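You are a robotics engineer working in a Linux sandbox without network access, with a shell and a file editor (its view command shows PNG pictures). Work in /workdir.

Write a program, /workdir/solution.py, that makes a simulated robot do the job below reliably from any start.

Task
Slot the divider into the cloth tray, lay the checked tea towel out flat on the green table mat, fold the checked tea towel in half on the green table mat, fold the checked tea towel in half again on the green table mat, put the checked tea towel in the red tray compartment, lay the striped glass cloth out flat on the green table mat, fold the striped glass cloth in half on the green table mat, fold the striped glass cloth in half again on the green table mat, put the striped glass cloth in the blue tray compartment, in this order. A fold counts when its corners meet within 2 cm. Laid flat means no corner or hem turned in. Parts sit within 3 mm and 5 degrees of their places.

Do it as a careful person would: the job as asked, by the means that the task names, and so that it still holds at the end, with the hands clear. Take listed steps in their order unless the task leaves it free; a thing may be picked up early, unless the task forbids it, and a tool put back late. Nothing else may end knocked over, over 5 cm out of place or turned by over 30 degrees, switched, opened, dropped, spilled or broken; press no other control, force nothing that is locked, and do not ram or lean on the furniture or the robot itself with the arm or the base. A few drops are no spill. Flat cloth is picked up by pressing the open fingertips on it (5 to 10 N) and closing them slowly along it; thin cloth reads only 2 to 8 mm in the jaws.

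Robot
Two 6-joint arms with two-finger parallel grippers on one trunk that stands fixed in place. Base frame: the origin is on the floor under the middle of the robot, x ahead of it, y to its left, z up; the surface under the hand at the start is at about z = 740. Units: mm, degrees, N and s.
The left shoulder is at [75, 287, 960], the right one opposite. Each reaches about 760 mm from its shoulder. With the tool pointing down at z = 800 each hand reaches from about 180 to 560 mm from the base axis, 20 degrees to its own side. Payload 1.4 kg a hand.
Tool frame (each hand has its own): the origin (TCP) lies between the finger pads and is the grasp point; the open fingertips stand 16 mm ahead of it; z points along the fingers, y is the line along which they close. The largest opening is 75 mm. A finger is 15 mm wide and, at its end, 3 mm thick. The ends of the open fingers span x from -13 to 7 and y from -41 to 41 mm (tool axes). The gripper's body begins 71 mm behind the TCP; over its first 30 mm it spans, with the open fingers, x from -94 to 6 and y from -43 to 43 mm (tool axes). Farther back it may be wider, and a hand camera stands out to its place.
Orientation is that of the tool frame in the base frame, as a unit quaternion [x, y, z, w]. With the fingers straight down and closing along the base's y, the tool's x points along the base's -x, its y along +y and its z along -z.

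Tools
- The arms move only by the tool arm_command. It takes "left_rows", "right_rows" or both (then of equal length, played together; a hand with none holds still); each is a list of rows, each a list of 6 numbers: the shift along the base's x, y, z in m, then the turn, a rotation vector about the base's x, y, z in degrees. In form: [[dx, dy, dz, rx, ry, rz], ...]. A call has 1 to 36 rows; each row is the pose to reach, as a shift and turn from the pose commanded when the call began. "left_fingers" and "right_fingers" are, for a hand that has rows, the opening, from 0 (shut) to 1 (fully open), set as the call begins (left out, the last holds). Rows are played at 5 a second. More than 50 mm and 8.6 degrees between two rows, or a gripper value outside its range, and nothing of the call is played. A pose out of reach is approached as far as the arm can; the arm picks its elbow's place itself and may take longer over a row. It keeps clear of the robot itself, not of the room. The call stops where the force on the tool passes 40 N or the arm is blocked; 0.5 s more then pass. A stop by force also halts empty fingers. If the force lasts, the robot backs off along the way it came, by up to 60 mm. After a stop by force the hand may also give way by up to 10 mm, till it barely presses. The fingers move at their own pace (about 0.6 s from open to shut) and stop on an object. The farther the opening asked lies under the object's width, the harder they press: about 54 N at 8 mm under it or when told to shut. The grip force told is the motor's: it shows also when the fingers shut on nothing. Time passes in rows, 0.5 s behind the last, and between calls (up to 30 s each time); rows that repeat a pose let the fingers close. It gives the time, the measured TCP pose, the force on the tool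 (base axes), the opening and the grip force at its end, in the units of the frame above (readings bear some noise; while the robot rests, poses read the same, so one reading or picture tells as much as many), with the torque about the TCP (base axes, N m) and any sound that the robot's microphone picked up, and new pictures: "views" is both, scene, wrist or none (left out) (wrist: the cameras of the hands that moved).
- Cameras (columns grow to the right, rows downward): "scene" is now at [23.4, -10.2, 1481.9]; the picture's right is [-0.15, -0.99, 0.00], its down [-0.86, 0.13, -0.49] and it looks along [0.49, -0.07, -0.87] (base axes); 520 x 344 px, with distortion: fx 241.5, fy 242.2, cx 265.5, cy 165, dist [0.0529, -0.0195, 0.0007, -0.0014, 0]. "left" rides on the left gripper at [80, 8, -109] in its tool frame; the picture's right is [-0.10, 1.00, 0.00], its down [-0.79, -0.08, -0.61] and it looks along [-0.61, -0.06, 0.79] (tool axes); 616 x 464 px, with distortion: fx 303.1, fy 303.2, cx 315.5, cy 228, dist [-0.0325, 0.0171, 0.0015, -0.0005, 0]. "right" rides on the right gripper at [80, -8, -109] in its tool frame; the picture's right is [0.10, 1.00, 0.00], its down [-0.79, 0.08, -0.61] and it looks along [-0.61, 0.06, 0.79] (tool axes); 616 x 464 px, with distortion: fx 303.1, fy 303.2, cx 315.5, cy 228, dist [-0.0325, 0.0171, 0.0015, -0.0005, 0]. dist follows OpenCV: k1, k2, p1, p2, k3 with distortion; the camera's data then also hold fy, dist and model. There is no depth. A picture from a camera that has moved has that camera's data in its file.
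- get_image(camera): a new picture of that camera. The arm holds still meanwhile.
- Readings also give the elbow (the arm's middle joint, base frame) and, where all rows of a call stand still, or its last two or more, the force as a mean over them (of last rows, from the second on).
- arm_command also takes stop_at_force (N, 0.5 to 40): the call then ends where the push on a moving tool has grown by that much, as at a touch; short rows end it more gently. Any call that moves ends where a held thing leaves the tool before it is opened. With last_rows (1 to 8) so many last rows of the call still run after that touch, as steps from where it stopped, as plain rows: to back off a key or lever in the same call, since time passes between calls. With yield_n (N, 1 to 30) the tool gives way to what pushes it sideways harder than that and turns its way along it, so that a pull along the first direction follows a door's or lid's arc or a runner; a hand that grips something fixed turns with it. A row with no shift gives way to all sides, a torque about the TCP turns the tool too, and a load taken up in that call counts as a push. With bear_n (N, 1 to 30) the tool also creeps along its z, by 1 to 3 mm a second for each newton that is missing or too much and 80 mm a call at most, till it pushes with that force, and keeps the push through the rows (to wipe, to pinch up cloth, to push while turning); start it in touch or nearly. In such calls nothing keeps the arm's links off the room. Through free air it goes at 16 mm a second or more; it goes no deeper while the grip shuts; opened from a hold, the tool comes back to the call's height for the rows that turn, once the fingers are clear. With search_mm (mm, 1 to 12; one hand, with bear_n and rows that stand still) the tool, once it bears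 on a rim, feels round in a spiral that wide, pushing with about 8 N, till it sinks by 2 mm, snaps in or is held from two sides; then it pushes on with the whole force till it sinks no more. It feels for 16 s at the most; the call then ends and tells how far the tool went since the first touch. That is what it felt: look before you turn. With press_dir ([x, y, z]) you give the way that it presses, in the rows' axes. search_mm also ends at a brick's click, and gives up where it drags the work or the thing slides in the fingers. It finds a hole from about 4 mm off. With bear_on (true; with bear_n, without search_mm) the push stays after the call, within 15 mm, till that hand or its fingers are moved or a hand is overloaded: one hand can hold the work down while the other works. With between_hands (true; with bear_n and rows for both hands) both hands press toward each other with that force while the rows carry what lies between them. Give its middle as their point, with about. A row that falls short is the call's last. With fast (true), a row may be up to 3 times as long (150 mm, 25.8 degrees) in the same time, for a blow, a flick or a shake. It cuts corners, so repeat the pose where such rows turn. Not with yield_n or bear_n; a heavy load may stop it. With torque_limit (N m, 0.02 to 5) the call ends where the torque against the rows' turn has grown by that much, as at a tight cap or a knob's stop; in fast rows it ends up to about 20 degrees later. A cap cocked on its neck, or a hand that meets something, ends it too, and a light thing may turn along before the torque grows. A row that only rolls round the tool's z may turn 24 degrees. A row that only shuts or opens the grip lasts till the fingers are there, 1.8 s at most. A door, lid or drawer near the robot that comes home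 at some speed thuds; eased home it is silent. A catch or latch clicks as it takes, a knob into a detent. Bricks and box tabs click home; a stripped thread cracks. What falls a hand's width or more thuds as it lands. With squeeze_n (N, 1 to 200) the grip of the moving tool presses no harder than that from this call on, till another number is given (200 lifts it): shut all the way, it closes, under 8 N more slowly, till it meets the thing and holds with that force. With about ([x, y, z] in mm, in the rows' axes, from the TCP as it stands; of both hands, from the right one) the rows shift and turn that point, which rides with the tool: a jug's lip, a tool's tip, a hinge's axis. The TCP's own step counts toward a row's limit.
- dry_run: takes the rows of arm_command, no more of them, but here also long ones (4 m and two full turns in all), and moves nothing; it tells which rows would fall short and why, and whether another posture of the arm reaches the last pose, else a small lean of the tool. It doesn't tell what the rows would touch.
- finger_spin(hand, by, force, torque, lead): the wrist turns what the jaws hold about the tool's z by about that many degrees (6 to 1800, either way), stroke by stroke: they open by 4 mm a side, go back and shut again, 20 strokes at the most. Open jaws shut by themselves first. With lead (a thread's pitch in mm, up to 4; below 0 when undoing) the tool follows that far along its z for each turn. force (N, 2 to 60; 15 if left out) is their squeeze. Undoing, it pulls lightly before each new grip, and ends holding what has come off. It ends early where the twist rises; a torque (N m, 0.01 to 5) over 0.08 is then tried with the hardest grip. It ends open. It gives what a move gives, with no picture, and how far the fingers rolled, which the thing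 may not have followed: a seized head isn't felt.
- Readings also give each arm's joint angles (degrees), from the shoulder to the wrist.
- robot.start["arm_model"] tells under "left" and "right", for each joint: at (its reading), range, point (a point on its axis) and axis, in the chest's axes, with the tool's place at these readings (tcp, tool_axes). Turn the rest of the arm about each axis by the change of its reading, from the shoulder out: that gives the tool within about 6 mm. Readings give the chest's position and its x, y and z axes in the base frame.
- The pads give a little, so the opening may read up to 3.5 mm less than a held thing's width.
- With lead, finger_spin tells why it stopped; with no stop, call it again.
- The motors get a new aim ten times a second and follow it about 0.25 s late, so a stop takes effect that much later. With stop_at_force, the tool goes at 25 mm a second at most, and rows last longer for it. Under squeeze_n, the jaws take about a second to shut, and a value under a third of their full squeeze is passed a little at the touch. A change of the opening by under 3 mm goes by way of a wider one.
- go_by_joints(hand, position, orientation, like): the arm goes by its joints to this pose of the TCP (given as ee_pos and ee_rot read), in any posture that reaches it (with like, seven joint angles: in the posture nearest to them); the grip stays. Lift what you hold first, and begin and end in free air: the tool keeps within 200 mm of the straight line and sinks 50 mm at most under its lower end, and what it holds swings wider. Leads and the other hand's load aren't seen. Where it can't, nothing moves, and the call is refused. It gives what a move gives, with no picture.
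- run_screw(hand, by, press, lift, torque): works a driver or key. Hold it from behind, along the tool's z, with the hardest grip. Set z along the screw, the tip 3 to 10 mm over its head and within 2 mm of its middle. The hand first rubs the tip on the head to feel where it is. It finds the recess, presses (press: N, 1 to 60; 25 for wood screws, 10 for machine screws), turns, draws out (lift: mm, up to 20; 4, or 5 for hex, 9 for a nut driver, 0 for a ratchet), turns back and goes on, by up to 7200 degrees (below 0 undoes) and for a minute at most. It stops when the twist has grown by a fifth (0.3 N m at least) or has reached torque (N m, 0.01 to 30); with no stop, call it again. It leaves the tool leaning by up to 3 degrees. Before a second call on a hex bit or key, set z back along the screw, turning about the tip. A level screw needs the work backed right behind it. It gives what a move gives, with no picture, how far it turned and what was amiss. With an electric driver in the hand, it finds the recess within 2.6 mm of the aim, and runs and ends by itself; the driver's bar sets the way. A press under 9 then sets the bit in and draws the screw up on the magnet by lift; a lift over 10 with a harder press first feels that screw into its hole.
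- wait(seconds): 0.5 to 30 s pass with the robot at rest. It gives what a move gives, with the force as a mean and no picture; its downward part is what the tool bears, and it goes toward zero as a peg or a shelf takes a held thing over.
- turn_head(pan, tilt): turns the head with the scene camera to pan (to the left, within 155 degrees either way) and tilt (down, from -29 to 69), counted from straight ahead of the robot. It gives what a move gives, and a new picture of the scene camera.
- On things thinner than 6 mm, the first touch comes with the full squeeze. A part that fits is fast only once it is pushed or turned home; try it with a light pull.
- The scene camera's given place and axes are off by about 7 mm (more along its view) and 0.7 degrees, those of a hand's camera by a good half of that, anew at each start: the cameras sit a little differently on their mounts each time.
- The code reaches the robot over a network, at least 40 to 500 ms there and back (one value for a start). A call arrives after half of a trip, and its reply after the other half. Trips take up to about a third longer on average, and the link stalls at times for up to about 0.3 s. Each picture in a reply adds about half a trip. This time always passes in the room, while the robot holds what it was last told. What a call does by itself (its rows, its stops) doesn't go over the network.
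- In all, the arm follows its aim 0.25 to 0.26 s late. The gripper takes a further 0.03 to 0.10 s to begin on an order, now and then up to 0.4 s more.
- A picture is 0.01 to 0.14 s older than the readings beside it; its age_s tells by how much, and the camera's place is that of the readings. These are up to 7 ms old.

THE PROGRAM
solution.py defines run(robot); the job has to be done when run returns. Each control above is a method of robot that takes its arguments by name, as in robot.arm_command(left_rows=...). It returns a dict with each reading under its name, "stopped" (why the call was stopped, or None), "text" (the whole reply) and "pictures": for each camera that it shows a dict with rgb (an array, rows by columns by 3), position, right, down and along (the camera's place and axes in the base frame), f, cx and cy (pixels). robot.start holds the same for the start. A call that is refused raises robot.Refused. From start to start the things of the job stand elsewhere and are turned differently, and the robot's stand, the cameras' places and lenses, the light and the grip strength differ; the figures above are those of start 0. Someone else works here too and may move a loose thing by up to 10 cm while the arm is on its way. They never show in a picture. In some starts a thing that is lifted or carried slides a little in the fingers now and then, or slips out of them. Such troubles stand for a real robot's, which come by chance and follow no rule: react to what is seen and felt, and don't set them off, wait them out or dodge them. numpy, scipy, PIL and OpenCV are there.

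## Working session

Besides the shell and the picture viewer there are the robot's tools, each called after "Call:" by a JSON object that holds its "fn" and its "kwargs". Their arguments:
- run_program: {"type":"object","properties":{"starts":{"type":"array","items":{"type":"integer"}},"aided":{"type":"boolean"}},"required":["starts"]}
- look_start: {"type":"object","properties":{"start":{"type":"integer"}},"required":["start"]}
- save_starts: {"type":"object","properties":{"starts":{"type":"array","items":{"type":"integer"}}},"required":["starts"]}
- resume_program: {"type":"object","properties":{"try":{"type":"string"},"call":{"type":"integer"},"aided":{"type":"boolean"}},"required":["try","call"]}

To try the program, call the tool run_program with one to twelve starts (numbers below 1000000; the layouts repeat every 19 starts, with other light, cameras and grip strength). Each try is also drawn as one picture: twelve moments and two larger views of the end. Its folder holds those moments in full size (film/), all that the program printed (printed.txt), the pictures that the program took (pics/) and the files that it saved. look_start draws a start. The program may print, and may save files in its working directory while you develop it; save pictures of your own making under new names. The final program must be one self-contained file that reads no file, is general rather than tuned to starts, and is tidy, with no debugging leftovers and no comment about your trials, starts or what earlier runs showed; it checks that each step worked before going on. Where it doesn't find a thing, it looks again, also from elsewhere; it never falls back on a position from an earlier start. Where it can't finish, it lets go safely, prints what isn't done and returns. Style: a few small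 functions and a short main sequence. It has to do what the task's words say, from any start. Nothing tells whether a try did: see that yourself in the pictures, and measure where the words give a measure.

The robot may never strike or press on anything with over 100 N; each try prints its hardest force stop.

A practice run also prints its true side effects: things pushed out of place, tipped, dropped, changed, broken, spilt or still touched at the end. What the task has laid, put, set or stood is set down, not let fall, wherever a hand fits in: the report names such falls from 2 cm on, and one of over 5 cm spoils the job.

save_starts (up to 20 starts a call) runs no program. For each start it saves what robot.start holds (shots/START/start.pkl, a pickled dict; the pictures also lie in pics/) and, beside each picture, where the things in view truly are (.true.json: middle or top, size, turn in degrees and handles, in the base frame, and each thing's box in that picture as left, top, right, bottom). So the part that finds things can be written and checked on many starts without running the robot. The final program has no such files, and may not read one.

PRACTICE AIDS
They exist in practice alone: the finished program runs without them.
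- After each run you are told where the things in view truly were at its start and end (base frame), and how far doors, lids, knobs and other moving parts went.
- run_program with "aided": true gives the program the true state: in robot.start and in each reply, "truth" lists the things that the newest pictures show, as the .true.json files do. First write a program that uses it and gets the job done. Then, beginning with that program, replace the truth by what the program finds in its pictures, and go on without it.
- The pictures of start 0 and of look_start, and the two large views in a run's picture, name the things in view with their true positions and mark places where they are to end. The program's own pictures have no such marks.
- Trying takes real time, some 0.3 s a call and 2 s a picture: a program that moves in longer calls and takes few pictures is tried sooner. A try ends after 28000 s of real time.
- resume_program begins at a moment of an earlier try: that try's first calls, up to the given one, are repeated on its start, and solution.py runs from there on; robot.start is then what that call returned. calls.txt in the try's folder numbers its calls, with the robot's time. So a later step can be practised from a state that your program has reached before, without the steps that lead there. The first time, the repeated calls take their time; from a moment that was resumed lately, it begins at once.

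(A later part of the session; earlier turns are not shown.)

```bash
cd /workdir && cat dev/p4_fold.py
```

```text
# ---------------------------------------------------------------- handling cloth

# How far the left and the right corner of a turned hem spring on when let go, by the size of the cloth.
RUN_ON = {(400, 300): (5, 3), (300, 200): (9, 5), (280, 280): (-4, 1), (280, 140): (0, 2)}


def tip(xy, height, axes, push=0.0):
    """A pose given by its fingertips and their height over the mat."""
    return at(xy, MAT_Z + height) - axes @ TIP, axes, push


def stance(arm, xy, yaw=None, lean=0):
    """The most upright axes, from that lean on, with both fingertips level that reach a spot on the table."""
    for tried in range(lean, 48, 3):
        axes = facing(arm.bearing(xy) if yaw is None else yaw, tried)
        if arm.reaches(*tip(xy, 0, axes)[:2]):
            return axes
    raise Mishap("a spot on the cloth is out of reach")


def touch(rig, spots, opening, push):
    """Sets the open fingertips of {arm: (xy, axes)} on the cloth."""
    rig.move({arm: [tip(xy, 75, axes), tip(xy, 25, axes)] for arm, (xy, axes) in spots.items()},
             fingers=dict.fromkeys(spots, opening), squeeze_n=200)
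    rig.move({arm: [tip(xy, 8, axes)] for arm, (xy, axes) in spots.items()}, speed=50, hold=1)
    aims = {arm: xy + (arm.aim[0] - arm.pose[0])[:2] for arm, (xy, _) in spots.items()}
    rig.move({arm: [tip(aims[arm], 2, axes, push)] for arm, (_, axes) in spots.items()}, speed=50, hold=1)


def holding(arms):
    return all(arm.width > 0.45 for arm in arms)


def check_hold(arms):
    if not holding(arms):
        raise Mishap("the fingers hold no cloth")


def pinch(rig, spots, opening=50):
    """Bunches the cloth between the fingers."""
    for push in (7, 10):
        touch(rig, spots, opening, push)
        rig.grip(dict.fromkeys(spots, 0), squeeze=6, rows=6)
        rig.grip(dict.fromkeys(spots, 0), squeeze=50)
        spots = {arm: spot for arm, spot in spots.items() if arm.width < 1}
        if not spots:
            return
        rig.grip(dict.fromkeys(spots, opening))
    raise Mishap("the fingers catch too little cloth")


def sweep_off(rig, arms, way):
    """Eases the fingers open and draws them off a fold, upwards and along `way`."""
    poses = {arm: arm.aim for arm in arms}
    for ahead, height, opening, speed in ((6, 0, 18, 30), (36, 22, 18, 60), (42, 60, 45, 100)):
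        rig.move({arm: [(place + at(ahead * way, height), axes)] for arm, (place, axes) in poses.items()},
                 speed=speed, hold=int(height == 0), fingers=dict.fromkeys(arms, opening))


def unpinch(rig, spots, opening, ways):
    """Presses the pinches of {arm: (xy, axes)} down and opens them out along their ways."""
    rig.move({arm: [tip(xy, 1, axes, 5)] for arm, (xy, axes) in spots.items()}, speed=50, hold=1)
    rig.move({arm: [tip(xy + ways[arm], 1, axes, 5)] for arm, (xy, axes) in spots.items()},
             speed=120, hold=3, fingers=dict.fromkeys(spots, opening), squeeze_n=200)


def inset(corners, k, depth):
    return corners[k] + depth * (unit(corners[(k + 1) % 4] - corners[k]) + unit(corners[k - 1] - corners[k]))


def fetch(rig, corners, goal, depth, lift):
    """Draws the cloth towards the goal by its leading corner: lifted, or under the fingertips once its leading hem is straight."""
    other, k = np.argsort((goal - goal.mean(0)) @ (goal.mean(0) - corners.mean(0)))[2:]
    start, end, hem = inset(corners, k, depth), inset(goal, k, depth - (2 if lift else 6)), goal[k] - goal[other]
    straight = start if lift else start + unit(hem) * (np.linalg.norm(hem) + 15 - (corners[k] - corners[other]) @ unit(hem))
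    bend = np.array([start[0], end[1] + np.clip(start[1] - end[1], *np.multiply([-1, 1], (0.8 if lift else 1.2) * abs(end[0] - start[0])))])
    way = np.vstack([np.linspace(start, straight, 4)[1:-1], np.linspace(straight, bend, 5), np.linspace(bend, end, 7)[1:]])
    arm = rig.left if np.linalg.norm(start - rig.right.points[0, :2]) > 590 else rig.right
    way = [xy for xy in way if np.linalg.norm(xy - arm.points[0, :2]) < 620] or [start]
    axes = stance(arm, start)
    if lift:
        pinch(rig, {arm: (start, axes)})
        rig.move({arm: [tip(xy, 25, axes) for xy in way] + [tip(way[-1], 4, axes)]}, speed=150, hold=1)
        rig.grip({arm: 40})
    else:
        touch(rig, {arm: (start, axes)}, 8, 5)
        rig.move({arm: [tip(xy, 0, axes, 5) for xy in way]}, speed=110, hold=1)
        rig.move({arm: [raised(arm.pose, 40)]}, speed=100)


def stroke(rig, ways, push=4):
    """Slides the cloth under the fingertips, {arm: (from, to)}; hands that work close together lean apart."""
    axes = {arm: stance(arm, max(way, key=lambda xy: np.linalg.norm(xy - arm.points[0, :2])), arm.bearing(way[0]))
            for arm, way in ways.items()}
    if len(ways) == 2 and np.linalg.norm(np.subtract(*ways.values()), axis=1).min() < 190:
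        axes = {arm: inwards(arm, 0, 180, 73) for arm in ways}
    touch(rig, {arm: (way[0], axes[arm]) for arm, way in ways.items()}, 8, push)
    rig.move({arm: [tip(way[1], 0, axes[arm], push)] for arm, way in ways.items()}, speed=70, hold=1)
    rig.move({arm: [raised(arm.pose, 40)] for arm in ways}, speed=100)


def smooth(rig, corners, goal, firmly):
    """Strokes the two corners that are the most amiss to their places, and a little outwards; firmly, those of a pleated hem."""
    amiss, short = goal - corners, sides_of(goal) - sides_of(corners)
    need = np.linalg.norm(amiss, axis=1) + (amiss * (goal - goal.mean(0))).sum(1) / 250
    pair, push, spread = max((NEAR, FAR, [1, 3], [2, 0]), key=lambda pair: need[pair].sum()), 4, 7
    if firmly and short[::2].max() > 12:
        pair, push, spread = FAR if short[0] > short[2] else NEAR, 7, 12
    ways = {}
    for arm, k, other in zip(rig.arms, pair, pair[::-1]):
        way = np.array([inset(corners, k, 12), inset(goal, k, 11) + spread * unit(goal[k] - goal[other])
                        + unit(amiss[k]) * min(4, np.linalg.norm(amiss[k]) / 2)])
        too_far = np.linalg.norm(way - arm.points[0, :2], axis=1).max() - 630
        too_near = ((rig.edge[0] - way) @ towards(rig.edge[1])).max() + 15
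        ways[arm] = way + (1.1 * max(too_far, 0) - max(too_near, 0)) * unit(goal[3] - goal[0])
    stroke(rig, ways, push)


def hang(rig, corners, goal, pair):
    """Lifts the cloth clear by two neighbouring corners and trails it down flat; by the far ones, in over the table's edge."""
    ahead, depth = unit(goal[0] - goal[3]), np.linalg.norm(goal[0] - goal[3]) - 20
    way, spots, ends = ahead if pair == FAR else -ahead, {}, {}
    width = min(np.linalg.norm(goal[0] - goal[1]), np.linalg.norm(np.subtract(*corners[pair])) + 25)
    middle = goal[pair].mean(0) - (max(20, depth - 300) if pair == FAR else 20) * way
    for arm, k, other in zip(rig.arms, pair, pair[::-1]):
        along = unit(corners[other] - corners[k])
        inward = left_of(along) * np.sign(left_of(along) @ (corners.mean(0) - corners[k]))
        spots[arm] = (xy := corners[k] + 38 * along + 24 * inward), stance(arm, xy, wrap(heading(inward), 180), 12)
        ends[arm] = middle + (width / 2 - 51) * arm.sign * left_of(ahead)

    def carry(*steps, **options):
        rig.move({arm: [tip(xy - back * way, height, turn(at(-arm.sign * ahead, 0) * min(15, height // 15)) @ facing(heading(ahead), lean))
                        for back, height, lean in steps] for arm, xy in ends.items()}, **options)
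        check_hold(ends)

    pinch(rig, spots, 40)
    rig.move({arm: [raised(arm.aim, 60)] for arm in ends}, speed=100)
    if pair == FAR:
        carry((0.6 * depth, depth + 40, 20), speed=170)
        carry((depth + 80, depth + 50, 12), (depth + 80, depth - 65, 12), (0.4 * depth, 50, 45), (50, 25, 45), (8, 10, 45), speed=150)
    else:
        carry((0.5 * depth, depth + 40, 12), speed=170)
        carry((depth + 30, depth + 30, 12), (depth, depth - 15, 12), (0.4 * depth, 50, 12), (50, 25, 0), (8, 10, 0), speed=150)
    axes = facing(heading(ahead), 45 if pair == FAR else 0)
    unpinch(rig, {arm: (xy, axes) for arm, xy in ends.items()}, 48, {arm: 22 * arm.sign * left_of(ahead) + 4 * way for arm in ends})
    rig.move({arm: [raised(arm.pose, 25), raised(arm.pose, 70)] for arm in ends}, speed=100, fingers=dict.fromkeys(ends, 60))


def slide(rig, start, end):
    """Slides the folded cloth over the mat under the right hand's spread fingertips, from one (xy, yaw) to another."""
    arm = rig.right
    axes = stance(arm, max(start[0], end[0], key=lambda xy: np.linalg.norm(xy - arm.points[0, :2])), end[1])
    touch(rig, {arm: (start[0], turn([0, 0, start[1] - end[1]]) @ axes)}, 70, 4)
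    lag = min(10, 4 + np.linalg.norm(end[0] - start[0]) / 3)
    axes = turn([0, 0, np.clip(end[1] - start[1], -3, 3)]) @ axes
    rig.move({arm: [tip(end[0] + lag * unit(end[0] - start[0]), 2, axes, 4)]}, speed=65, hold=1)
    rig.move({arm: [raised(arm.pose, 50)]}, speed=100)


def turn_round(rig, corners):
    """Turns the cloth a quarter turn to the left, by the mat's near edge, under one fingertip of each hand."""
    start, angle, ways = corners.mean(0), rig.mat_yaw + 90 - yaw_of(corners), {}
    middle = rig.mat[NEAR].mean(0) + (sides_of(corners).max() / 2 + 12) * towards(rig.mat_yaw) + 18 * towards(rig.mat_yaw + 90)
    for arm, k in zip(rig.arms, (1, 3)):
        spoke, ways[arm] = (corners[k] - start) * 0.7, []
        for share in np.linspace(0, 1.06, 7):
            xy = start + (middle - start) * min(1, 2 * share) + turn([0, 0, angle * share])[:2, :2] @ spoke
            ways[arm].append((xy, arm.leaned(at(xy, MAT_Z + 16), facing(angle * (share - 0.5) - 25 * arm.sign))))
    touch(rig, {arm: way[0] for arm, way in ways.items()}, 8, 4)
    rig.move({arm: [tip(xy, 0, axes, 4) for xy, axes in way[1:]] for arm, way in ways.items()}, speed=70, hold=1)
    rig.move({arm: [raised(arm.pose, 40)] for arm in ways}, speed=100)


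def inwards(arm, yaw, roll, slope=44, swing=0):
    """Axes that point at the other hand and down; from roll 0 to 180 the camera goes from the far to the near side."""
    return facing(yaw - arm.sign * (90 - swing), 90 - slope) @ turn([0, 0, -arm.sign * (roll - 90)])


def lower_tip(xy, height, axes, opening=0):
    """A pose given by the tip of its lower finger."""
    return tip(xy, height, axes)[0] + axes[:, 1] * np.sign(axes[2, 1]) * opening / 2, axes


def scoop(rig, spots):
    """Brings a finger of each hand up under the corners that jut over the table's edge, at {arm: xy}, and grips all layers."""
    yaw, grips = rig.edge[1], {}

    def pose(arm, ahead, aside, height, opening, roll):
        xy = spots[arm] + ahead * towards(yaw) + arm.sign * aside * towards(yaw + 90)
        poses = [lower_tip(xy, height, inwards(arm, yaw, grips[arm][0] + roll, swing=grips[arm][1] + more), opening) for more in range(0, 20, 2)]
        return next((tried for tried in poses if arm.reaches(*tried)), poses[-1])

    def go(*steps, **options):
        stop = rig.play({arm: [pose(arm, *step) for step in steps] for arm in spots}, fingers=dict.fromkeys(spots, steps[-1][3]), **options)
        DBG.scooped(rig, spots)  #DBG
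        if stop:
            rig.play({arm: [pose(arm, 0, 48, 0, 62, 6), pose(arm, 30, 55, 100, 62, 30)] for arm in spots}, fingers=dict.fromkeys(spots, 62))
            raise Mishap(stop)

    rig.grip(dict.fromkeys(spots, 72))
    for arm in spots:
        for grips[arm] in ((40, 0), (46, 0), (52, -5), (58, -12)):
            if rig.can_follow(arm, [pose(arm, 30, 55, 100, 72, 30), pose(arm, -7, 42, -35, 72, 0), pose(arm, -5, 3, -35, 72, 0),
                                    pose(arm, -7, 0, -8, 52, 0)]):
                break
        DBG.say("GRIP", arm.side, grips[arm])  #DBG
    go((30, 55, 100, 72, 30), (-6, 44, 10, 72, 6), squeeze_n=200, hold=1)
    go((-5, 42, -35, 72, 0), (-4, 4, -35, 72, 0), speed=55)
    go((-4, 2, -14, 62, 0), speed=40)
    go((-3, 0, -2, 52, 0), speed=40)
    go((-2, 0, 4, 30, 14), hold=1)
    go((-1, 0, 6, 0, 28), hold=3, squeeze_n=50)
    go((30, 0, 60, 0, 35), speed=80, hold=1)
    DBG.say("SCOOP", [a.width for a in spots])  #DBG


def corner_seen(view, mat, guess, ahead, outward, creased):
    """The cloth's far corner near the guess, or else the guess. A crease stands up, so there the hem is read beside it."""
    plan = Plan(view, MAT_Z + (6 if creased else 2), 0.8, (guess[0] - 50, guess[0] + 45, guess[1] - 62, guess[1] + 62))
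    mask = blobs(ndi.binary_opening(~is_green(plan.rgb) & plan.seen & within(mat, plan.places, 10), iterations=2), 300)
    corner = max(plan.places[mask], key=(ahead + 1.5 * outward).dot, default=guess)
    if creased:
        offsets = plan.places[mask] - corner
        corner = corner + ahead * max(offsets[np.abs(offsets @ outward + 42) < 1] @ ahead, default=0)
    DBG.corner(plan, mask, guess, corner)  #DBG
    return corner if (np.abs(corner - guess + [3, 0]) < [44, 55]).all() else guess


def left_behind(rig, colour, spot):
    """Whether a layer of the cloth still lies by that spot of the table's edge."""
    plan = Plan(rig.look(), step=1.0, box=(spot[0] - 25, spot[0] + 8, spot[1] - 45, spot[1] + 20))
    DBG.say("BEHIND", dyed(plan.rgb, colour).mean())  #DBG
    DBG.top(rig.look(), "behind", res=1, box=(int(spot[0]) - 40, int(spot[0]) + 90, int(spot[1]) - 110, int(spot[1]) + 50))  #DBG
    return dyed(plan.rgb, colour).mean() > 0.05


def fold(rig, colour, corners, size, deeper):
    """Takes the cloth's near corners at the table's edge and turns them over on to the far ones; where one slips, lays them back."""
    (point, yaw), along, doubled = rig.edge, towards(yaw_of(corners)), size[1] < 240
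    drag, radius = max(15, size[0] - 280), size[0] / 2 - 23     # the lift draws the cloth nearer: a long one within reach
    thickness = dict(zip(rig.arms, (5, 11) if doubled else (2, 2)))
    starts, grips, targets = {}, {}, dict(zip(rig.arms, corners[FAR] - drag * along))
    for arm, corner, depth, run_on in zip(rig.arms, corners[NEAR], (23 + deeper * doubled, 19), RUN_ON[size]):
        jut = (point - corner) @ towards(yaw)
        starts[arm] = corner + jut * along - arm.sign * depth * left_of(along)
        grips[arm] = (jut + run_on) * along + (arm.sign * depth - 2) * left_of(along)
        DBG.say("JUT", jut, starts[arm], targets[arm])  #DBG

    def carry(*steps, arms=rig.arms, opening=0, **options):
        moves = {arm: targets[arm] - grips[arm] - starts[arm] for arm in rig.arms}
        if doubled:                                             # so short a hem must not be stretched
            moves[rig.right] += ((moves[rig.left] - moves[rig.right]) @ left_of(along) + 2) * left_of(along)
        stop = rig.play({arm: [lower_tip(starts[arm] + moves[arm] * share + arm.sign * out * left_of(along), height + thickness[arm],
                                         inwards(arm, heading(along), roll, slope), opening) for share, out, height, roll, slope in steps]
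                         for arm in arms}, fingers=dict.fromkeys(arms, opening), **options)
        return not stop and holding(arms)

    def release(share, roll):
        for arm in rig.arms[::-1]:                              # one after the other, and steeply, so as not to drag the cloth along
            carry((share, 0, 9, roll, 36), (share, 2, 9, roll, 56), arms=[arm], opening=18, speed=60, squeeze_n=200)
            carry(*[(share, out, height, roll, 56) for out, height in ((4, 9), (18, 9), (36, 10), (48, 50))], arms=[arm], opening=32, speed=60)

    scoop(rig, starts)
    caught = holding(starts) and not (doubled and (rig.left.width < 1.7 or left_behind(rig, colour, starts[rig.left])))
    rise = (0.13, 0, 1.26 * radius, 80, 42) if drag > 50 else (0.26, 0, 0.7 * radius, 80, 42)
    arc = [(1 - back * radius / (2 * radius - drag), 0, height, roll, slope) for back, height, roll, slope in
           ((0.95, 0.9 * radius, 110, 42), (0.45, 0.53 * radius, 150, 40), (0.34, 46, 166, 36))]
    if not (caught and carry(rise, *arc, speed=90, hold=2)):
        carry((0.15, 0, 70, 80, 42), (0.08, 0, 9, 60, 36), speed=90)
        release(0.08, 60)
        raise Mishap("a corner has slipped")
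    for arm in starts:
        was = targets[arm]  #DBG
        targets[arm] = corner_seen(rig.look(arm), rig.mat, targets[arm], along, arm.sign * left_of(along), doubled and arm is rig.right)
        DBG.say("CORNER", targets[arm] - was, arm.pose[0] - arm.aim[0])  #DBG
    carry((0.97, 0, 25, 168, 36), (1, 0, 9, 172, 36), speed=70, hold=1)
    DBG.landed(rig)  #DBG
    release(1, 172)


def take_edge(rig, edge, outward, axes, opening):
    """Pinches up a folded edge between a finger on the mat and one on the cloth; gives the spot that is held."""
    arm, spot = rig.right, edge - (opening - 14) * outward

    def tilted(width):
        return turn(min(10, np.degrees(3.2 / width)) * at(left_of(outward), 0)) @ axes

    touch(rig, {arm: (spot + opening / 2 * outward, tilted(opening))}, opening, 7)
    for width in np.arange(opening - 8, 9, -8):         # the finger on the cloth stays put, so that the layers do not roll
        rig.play({arm: [tip(spot + (width / 2 - 4) * outward, 2, tilted(width), 7)]}, hold=1, fingers={arm: width}, squeeze_n=200)
    rig.grip({arm: 0}, squeeze=50)
    rig.move({arm: [tip(spot + 4 * outward, 20, axes)]}, speed=90)
    return spot + 4 * outward


def draw_in(rig, shape, place, yaw, opening, least):
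    """Takes the folded cloth by its right edge, at least so thick, and draws it over the tray's wall to its place."""
    arm, way, outward = rig.right, towards(yaw - 90), towards(yaw_of(shape.corners) - 90)
    back, edge = shape.span(shape.middle, shape.middle + outward)
    end = place + way * (np.linalg.norm(edge - back) / 2 - opening + 29)
    axes = stance(arm, end, yaw)
    first = stance(arm, edge, yaw_of(shape.corners), round(np.degrees(np.arccos(-axes[2, 2]))))
    start = take_edge(rig, edge + 2 * outward, outward, first, opening)
    DBG.say("EDGE", arm.width)  #DBG
    DBG.img("edge", rig.look(arm).rgb[60:260, 175:455])  #DBG
    if arm.width < least:
        rig.move({arm: [tip(start + 6 * outward, 8, first)]}, speed=60)
        sweep_off(rig, [arm], outward)
        raise Mishap("the fingers catch only some of the layers")
    rig.move({arm: [tip(start + 45 * outward, 85, axes), tip(end - 130 * way, 85, axes)]}, speed=90)
    check_hold([arm])
    rig.move({arm: [tip(end - 30 * way, 60, axes), tip(end, 30, axes), tip(end, 14, axes)]}, speed=90, hold=1)
    rig.grip({arm: 22})
    rig.move({arm: [tip(end + 24 * way, 16, axes), tip(end + 26 * way, 75, axes)]}, speed=60)
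```

```bash
cd /workdir && cat dev/p5_job.py; cat dev/e45.py; cat dev/sum.sh; cat dev/lg.sh
```

```text
# ---------------------------------------------------------------- the job

def see(rig, colour, wide=False, jutting=False):
    """The outline of the cloth of that colour, with the hands out of the way."""
    def finder(view):
        plan = Plan(view)
        mask = cloth_mask(plan, rig.mat, colour)
        DBG.top(view, "top", res=1.6, box=(230, 740, -290, 330))  #DBG
        shape = None if mask is None else Shape(plan, mask, rig.mat)
        if shape and jutting:
            shape.find_hem(view, rig.edge)
        return shape

    rig.park(wide=wide)
    return search(rig, finder, colour + " cloth", rig.left)


def let_go(rig):
    """Sets down on the mat what the fingers hold, and opens them."""
    tips = {arm: arm.aim[0] + arm.aim[1] @ TIP for arm in rig.arms if 0.45 < arm.width < 15}
    if tips and max(place[2] for place in tips.values()) > MAT_Z + 15:
        middle = np.mean(list(tips.values()), 0)
        shift = np.clip(middle[:2], rig.mat_centre - [60, 60], rig.mat_centre + [-20, 60]) - middle[:2]
        rig.play({arm: [tip(place[:2] + shift / 2, max(place[2] - MAT_Z, 90), facing(0, 12)), tip(place[:2] + shift, 12, facing(0, 24))]
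                  for arm, place in tips.items()}, speed=120, hold=1)
    rig.grip(dict.fromkeys(rig.arms, 40))


def attempt(rig, step, *arguments):
    done = succeeds(step, rig, *arguments)
    if not done:
        let_go(rig)
    return done


def by_near_edge(rig, size):
    """The place on the mat for a cloth that measures `size` ahead and across."""
    return rectangle(rig.mat[NEAR].mean(0) + min(size[0] / 2 + 30, 216) * towards(rig.mat_yaw), rig.mat_yaw, size)


def lay_flat(rig, colour, size):
    """Works on the cloth till it lies flat by the mat's near edge; gives its outline and its size ahead and across."""
    remedies, faults = itertools.cycle([FAR, NEAR, None, NEAR, FAR, None]), []
    for step in range(22):
        shape = see(rig, colour, wide=step == 0)
        sides = sides_of(shape.corners)
        size = tuple(sorted(size, reverse=bool(step > 1 and sides[1::2].min() > 330 > sides[::2].max())))
        goal, (corners, short) = by_near_edge(rig, size), shape.fit(size)
        placed = np.linalg.norm(corners - goal, axis=1).max() < 30 and within(rig.mat, corners, 4).all()
        fault = max(short.max(), (sides_of(goal) - sides).max())
        DBG.say("flat?", colour, f"on {shape.on_mat:.2f} area {shape.area / np.prod(size):.2f}", short.max(1), sides_of(shape.corners), (corners - goal).mean(0), yaw_of(corners), placed)  #DBG
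        if placed and fault < 9 + min(len(faults), 6):
            return shape, size
        if shape.on_mat < 0.5:
            lift = max(size) > 300 or step % 4 == 3
            attempt(rig, fetch, shape.corners, goal + [0.18 * (goal.mean(0) - shape.middle)[0], size[1] / 3 - 90],
                    22 if lift else 17 + 9 * (step % 4), lift)
        elif len(faults) < (3 if shape.area > 0.62 * np.prod(size) else min(step, 1)) or 2 < len(faults) < 9 and (fault < 20 or fault < faults[-2] - 8):
            faults.append(fault)
            attempt(rig, smooth, shape.corners, corners if placed else goal, len(faults) > 2)
        else:
            pair, faults = next(remedies), []
            attempt(rig, *((hang, shape.corners, goal, pair) if pair else (turn_round, shape.corners)))
    raise Trouble("it would not lie flat")


def fold_at_edge(rig, colour, corners, size, deeper):
    """Slides the cloth till its near hem juts a little over the table's edge, and folds it there."""
    point, yaw = rig.edge
    ahead, aside, wide = towards(yaw), towards(yaw + 90), size[1] > 240
    point = point + (28 if wide else 15) * aside
    for slack in (3.5, 3.5, 4, 5, 6.5, 9):
        hem, lie = corners[NEAR], yaw_of(corners)
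        surplus, shift = (point - hem) @ ahead - [21 if wide else 23, 20.5], (point - hem.mean(0)) @ aside
        DBG.say("JUTS", (point - hem) @ ahead, lie, shift)  #DBG
        if np.abs(surplus).max() < slack and abs(shift) < 20:
            return fold(rig, colour, corners, size, deeper)
        ways = {}
        for arm, corner, back in zip(rig.arms, hem, surplus):
            start = corner + (50 if wide else 58) * towards(lie) - 25 * arm.sign * towards(lie + 90)
            way = back * ahead + (shift + 3 * arm.sign) * aside * (abs(shift) + np.abs(surplus).min() > 20)
            ways[arm] = start, start + way + min(15 if abs(back) > 15 else 12, 4 * np.linalg.norm(way)) * unit(way)
        stroke(rig, ways)
        corners = see(rig, colour, jutting=True).corners
    raise Mishap("the hem will not lie along the table's edge")


def square_up(rig, colour, shape, size):
    """Strokes out the pleats and the slant that handling has left in an unfolded cloth; gives its outline."""
    for _ in range(4):
        if sides_of(shape.corners)[::2].min() > size[1] - 15 and abs(yaw_of(shape.corners) - rig.mat_yaw) < 5:
            break
        goal = rectangle(shape.middle, rig.mat_yaw, size)
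        attempt(rig, smooth, shape.corners, goal if within(rig.mat, goal).all() else by_near_edge(rig, size), True)
        shape = see(rig, colour)
        DBG.spreaded(rig, colour, shape, size)  #DBG
    return shape


def fold_in_half(rig, colour, shape, size):
    """Folds the cloth, which measures `size` ahead and across, so as to halve its long side; gives its new outline, or None."""
    long, short = max(size), min(size)
    for tried in range(4):
        if size[1] > size[0] and np.diff(sides_of(shape.corners))[::2].sum() < 0:
            attempt(rig, turn_round, shape.corners)
            shape = see(rig, colour)
            DBG.turned(rig, colour, shape, size[::-1])  #DBG
        if short > 240:
            shape = square_up(rig, colour, shape, (long, short))
        if shape.matches((long, short), 30):
            folded = attempt(rig, fold_at_edge, colour, shape.corners, (long, short), 3 * tried)
            shape = see(rig, colour, jutting=not folded)
            if folded:
                DBG.folded(rig, colour, shape, (long / 2, short))  #DBG
                return shape
    return None


def is_even(shape, size):
    """Whether the outline is that of a fold with its corners together."""
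    return shape.matches(size, 22) and sides_of(shape.corners)[1::2].mean() < size[0] + 14


def fold_twice(rig, colour, size):
    """Lays the cloth flat and folds it twice, starting over where that fails; gives its outline and whether it is even."""
    long, short = max(size), min(size)
    for _ in range(2):
        shape, size = lay_flat(rig, colour, size)
        DBG.mark(rig, "flat" + colour)  #DBG
        half = fold_in_half(rig, colour, shape, size)
        quarter = half and is_even(half, (long / 2, short)) and fold_in_half(rig, colour, half, (long // 2, short))
        if quarter:
            return quarter, is_even(quarter, (short / 2, long / 2))
    raise Trouble("it would not fold")


def overhang(view, place, yaw, colour):
    """Where the cloth lies out over its compartment's walls, or None."""
    plan = Plan(view, RIM_Z, box=(place[0] - 160, place[0] + 160, place[1] - 130, place[1] + 300))
    outside = blobs(dyed(plan.rgb, colour, 1.6) & ~within(rectangle(place, yaw, FLOOR_SIZE), plan.places, -10), 15)
    DBG.say("OVER", outside.sum() * 4)  #DBG
    DBG.img("over", np.where(outside[..., None], [0, 255, 255], plan.rgb).astype(np.uint8)[::-1, ::-1])  #DBG
    return plan.places[outside].mean(0) if outside.sum() * plan.step ** 2 > 400 else None


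def put_away(rig, colour, shape, free):
    """Brings the folded cloth level with its compartment and draws it in."""
    rig.park(wide=True)
    tray = search(rig, lambda view: spot_tray(view, rig.mat_yaw, free), "tray", rig.right)
    place, yaw = (tray[0] + tray[1][:, 0] * FLOOR_AT[colour])[:2], heading(tray[1][:, 0])
    for opening, least in ((56, 2.6), (64, 2.6), (64, 0.5)):
        if abs((shape.middle - place) @ towards(yaw)) > 25 or (shape.middle - place) @ towards(yaw + 90) < 270:
            attempt(rig, slide, (shape.corners.mean(0), yaw_of(shape.corners)), (place + 300 * towards(yaw + 90), yaw))
            shape = see(rig, colour)
            DBG.slid(rig, shape)  #DBG
        if attempt(rig, draw_in, shape, place, yaw, opening, least):
            break
        shape = see(rig, colour)
    else:
        raise Trouble("it cannot be taken up")
    DBG.put(rig, place, yaw, colour)  #DBG
    for _ in range(4):
        rig.park(wide=True)
        rest = overhang(rig.look(), place, yaw, colour)
        if rest is None:
            return
        attempt(rig, stroke, {rig.right: (place + 50 * unit(rest - place), place + 10 * unit(rest - place))})
    raise Trouble("it is not all in its compartment")


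def run(robot):
    robot = DBG.wrap(robot)  #DBG
    rig, left_to_do = Rig(robot), ["the divider", "the checked tea towel", "the striped glass cloth"]
    try:
        rig.park(wide=True)
        find_mat(rig)
        for arm in rig.arms:
            calibrate(rig, arm)
            rig.park(wide=True)
        find_edge(rig)
        rig.park(wide=True)
        DBG.mark(rig, "cal")  #DBG
        slot_divider(rig)
        left_to_do.pop(0)
        for size, free in (((300, 400), ("red", "blue")), ((280, 280), ("blue",))):
            shape, even = fold_twice(rig, free[0], size)
            if not even:
                print(f"Not done well: the second fold of {left_to_do[0]} is uneven.")
            put_away(rig, free[0], shape, free)
            left_to_do.pop(0)
    except (Trouble, Mishap) as trouble:
        let_go(rig)
        print(f"Not done: {', '.join(left_to_do)} ({trouble}).")
        DBG.say("TROUBLE", trouble)  #DBG
    rig.park(wide=True)
exec(open('/workdir/dev/exp.py').read())
DBG.cap=1900; DBG.pics=(3,)
run=guarded(run)
#!/bin/bash
for d in /workdir/runs/$1_*; do echo "== ${d##*t} flat $(grep -c 'flat? red' $d/log.txt)/$(grep -c 'flat? blue' $d/log.txt) spread $(grep -c 'FOLD spread' $d/log.txt) juts $(grep -c JUTS $d/log.txt) $(tail -1 $d/log.txt | cut -d']' -f1)"
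grep -hE "FOLD half|SCOOP|JUT |FOLD quarter|CORNER|SECOND|BEHIND" $d/log.txt | sed -E 's/^\[[0-9]+ [0-9]+s\] //; s/  */ /g; s/\[ /[/g; s/ \]/]/g; s/JUT ([0-9-]+).*/J\1/; s/FOLD (\w+) area \S+ \[[^]]*\] out \[[^]]*\] (\[[^]]*\]) \[[^]]*\]/\1 \2/; s/CORNER (None|\[[^]]*\]).*/C\1/; s/SECOND /S/; s/BEHIND /B/; /SCOOP|^B/!s/\.[0-9]*//g; s/SCOOP //' | tr '\n' ' ' | sed -E 's/(quarter [^J]*)J/\1\nJ/g' | cut -c1-420; echo; grep -hE "MISHAP|CRASH|TROUBLE|Error" $d/log.txt | cut -c1-130 | head -6; done
#!/bin/bash
# lg.sh RUN [regex]
for d in $(ls -d /workdir/runs/$1_*); do echo "== ${d##*/}"; grep -hE "${2:-flat\?|FOLD|MISHAP|CRASH|TROUBLE|VARI}" $d/log.txt | sed -E 's/\.[0-9]?([] ])/\1/g; s/  */ /g; s/\[ /[/g; s/ \]/]/g' | cut -c1-140; done
```

```bash
cd /workdir && dev/sum.sh 089
```

```text
== 266 flat 4/3 spread 0 juts 15 
J21 J24 [1.7, 2.0] C[3 -22] C[2 -12] half [303 194 301 205] 1 J29 J23 [3.1, 2.4] B0.0 C[8 -0] C[-2 5] quarter [190 166 202 144] 4 
J24 J21 [1.9, 1.9] C[13 -3] C[4 4] half [270 138 283 140] 2 

[364 668s] CRASH on.py", line 1274, in attempt
    if time.time()-s._d.t0>getattr(s._d,'cap',1e9): raise TimeoutError('cap')
TimeoutError: cap
== 267 flat 8/3 spread 1 juts 12 
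J21 J23 [1.9, 2.0] C[13 -10] C[14 0] half [296 200 303 206] -0 J31 J25 [2.7, 2.6] B0.0 C[9 -2] C[6 2] quarter [200 165 208 144] 2 
J22 J24 [1.6, 1.7] C[10 -7] C[3 4] half [274 142 274 144] -1 

[385 636s] CRASH                 ~~~~~~~~~~^^^^^^^^^^^^^^^^^^^^
    if time.time()-s._d.t0>getattr(s._d,'cap',1e9): raise TimeoutError('cap')
TimeoutError: cap
== 268 flat 8/0 spread 1 juts 25 
J22 J24 [2.5, 1.2] C[-2 10] C[5 18] half [283 198 312 214] 3 J22 J24 [1.8, 2.1] B0.26 

[256 424s] MISHAP fold_at_edge a corner has slipped
[301 498s] MISHAP fold_at_edge the hem will not lie along the table's edge
[347 573s] MISHAP fold_at_edge the hem will not lie along the table's edge
[392 644s] CRASH on.py", line 1274, in attempt
    if time.time()-s._d.t0>getattr(s._d,'cap',1e9): raise TimeoutError('cap')
TimeoutError: cap
== 269 flat 7/3 spread 0 juts 11 
J20 J23 [1.7, 2.0] C[8 -20] C[-1 -10] half [295 195 300 205] -1 J25 J26 [2.5, 2.4] B0.0 C[16 -3] C[14 2] quarter [207 153 205 146] 0 
J22 J24 

[332 664s] CRASH ^^^^^^^^^^^
    if time.time()-s._d.t0>getattr(s._d,'cap',1e9): raise TimeoutError('cap')
TimeoutError: cap
== 270 flat 4/4 spread 1 juts 16 
J19 J22 [1.7, 1.4] C[18 2] C[20 8] half [305 205 307 211] 1 J23 J23 [2.4, 2.4] B0.0 C[3 -13] C[3 0] quarter [192 160 200 152] -1 
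J21 J21 [1.8, 1.7] C[11 -10] C[-14 -1] half [275 140 280 145] -4 

[67 84s] MISHAP insert_divider stopped in row 1 (right hand): the held thing left the tool; the commanded pose is now the measured
[403 683s] MISHAP fold_at_edge the hem will not lie along the table's edge
[410 697s] CRASH axes[arm]) for arm, way in ways.items()}, 8, push)
    if time.time()-s._d.t0>getattr(s._d,'cap',1e9): raise TimeoutError('cap')
TimeoutError: cap
== 271 flat 4/3 spread 1 juts 13 
J21 J21 [1.9, 2.2] C[-2 -8] C[0 -2] half [306 199 300 204] 0 J27 J24 [3.7, 2.6] B0.0 C[-0 -0] C[-1 10] quarter [208 154 198 142] 5 
J21 J22 [1.8, 2.0] C[19 -6] C[7 7] half [278 140 281 133] -2 J24 J23 [2.6, 2.4] B0.0 C[-2 -6] C[2 3] 

[376 642s] CRASH lf and is_even(half, (long / 2, short)) and fold_in_half(rig, colour, half, (long // 2, short))
    if time.time()-s._d.t0>getattr(s._d,'cap',1e9): raise TimeoutError('cap')
TimeoutError: cap
== 272 flat 11/0 spread 0 juts 14 
J17 J21 J18 J21 J18 J21 J18 J21 J22 J24 [1.7, 1.9] C[-4 1] C[5 5] half [307 204 307 213] 1 J26 J28 [2.4, 2.9] B0.0 C[1 -5] C[3 5] quarter [218 155 196 145] 1 

[128 215s] MISHAP fold_at_edge stopped in row 7 (right hand): the force on the tool passed its limit at 40 N (the readings are fro
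[142 235s] MISHAP fold_at_edge stopped in row 6 (right hand): the force on the tool passed its limit at 40 N (the readings are fro
[154 254s] MISHAP fold_at_edge stopped in row 6 (right hand): the force on the tool passed its limit at 40 N (the readings are fro
[166 272s] MISHAP fold_at_edge stopped in row 6 (right hand): the force on the tool passed its limit at 40 N (the readings are fro
[373 660s] CRASH ^^^^^^^^^^^^^^^^^^^^^^^^^^
    if time.time()-s._d.t0>getattr(s._d,'cap',1e9): raise TimeoutError('cap')
== 273 flat 4/3 spread 1 juts 10 
J20 J23 [1.6, 2.0] C[18 -4] C[23 2] half [307 199 311 202] 0 J27 J23 [1.9, 2.3] B0.0 C[9 -17] C[-14 -4] quarter [204 146 209 145] -2 
J22 J24 [1.9, 2.0] C[10 -9] C[4 1] half [282 140 276 144] -1 

[326 656s] CRASH t):
    if time.time()-s._d.t0>getattr(s._d,'cap',1e9): raise TimeoutError('cap')
TimeoutError: cap
== 274 flat 4/3 spread 5 juts 16 
J20 J23 [1.5, 1.8] C[10 -26] C[3 -16] half [306 188 306 207] -2 J27 J24 [2.8, 2.2] B0.0 C[5 -2] C[8 1] quarter [208 151 192 150] -0 

[304 569s] MISHAP fold_at_edge out of reach
[334 625s] MISHAP fold_at_edge out of reach
[342 639s] MISHAP fold_at_edge out of reach
[372 696s] MISHAP fold_at_edge out of reach
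[374 699s] CRASH     folded = attempt(rig, fold_at_edge, colour, shape.corners, (long, short), 3 * tried)
    if time.time()-s._d.t0>getattr(s._d,'cap',1e9): raise TimeoutError('cap')
== 275 flat 5/3 spread 1 juts 21 
J20 J24 [1.5, 2.2] C[-7 0] C[5 7] half [304 200 307 206] 1 J26 J24 [2.5, 2.7] B0.0 C[19 -2] C[12 2] quarter [202 155 186 152] 1 

[314 584s] MISHAP fold_at_edge out of reach
[328 610s] MISHAP fold_at_edge stopped in row 10 (right hand): the arm was blocked; the commanded pose is now the measured one
[359 663s] MISHAP fold_at_edge stopped in row 10 (right hand): the arm was blocked (forearm on the other arm); the commanded pose 
[390 715s] CRASH eeds
    if time.time()-s._d.t0>getattr(s._d,'cap',1e9): raise TimeoutError('cap')
TimeoutError: cap
== 276 flat 5/0 spread 0 juts 8 [295 476s
J24 J22 [2.4, 2.3] C[-11 5] C[6 7] half [308 204 301 199] 4 J25 J29 [2.4, 2.5] B0.0 C[1 -0] C[-4 9] quarter [204 154 204 160] 2 

[70 88s] MISHAP insert_divider the divider's end rests on the rim
[284 464s] MISHAP draw_in the fingers catch only some of the layers
[287 468s] MISHAP draw_in a spot on the cloth is out of reach
[290 470s] MISHAP draw_in a spot on the cloth is out of reach
[294 474s] TROUBLE it cannot be taken up
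== 277 flat 5/4 spread 1 juts 18 
J19 J23 [2.5, 2.2] C[-19 14] C[15 27] half [309 200 301 191] 5 J26 J25 [2.1, 2.3] B0.0 C[14 -11] C[3 10] quarter [191 164 199 150] -0 
J24 J22 [1.7, 1.6] C[13 -3] C[7 6] half [281 144 272 142] -1 

[387 611s] MISHAP fold_at_edge the hem will not lie along the table's edge
[410 649s] CRASH step, rig, *arguments)
    if time.time()-s._d.t0>getattr(s._d,'cap',1e9): raise TimeoutError('cap')
TimeoutError: cap
```

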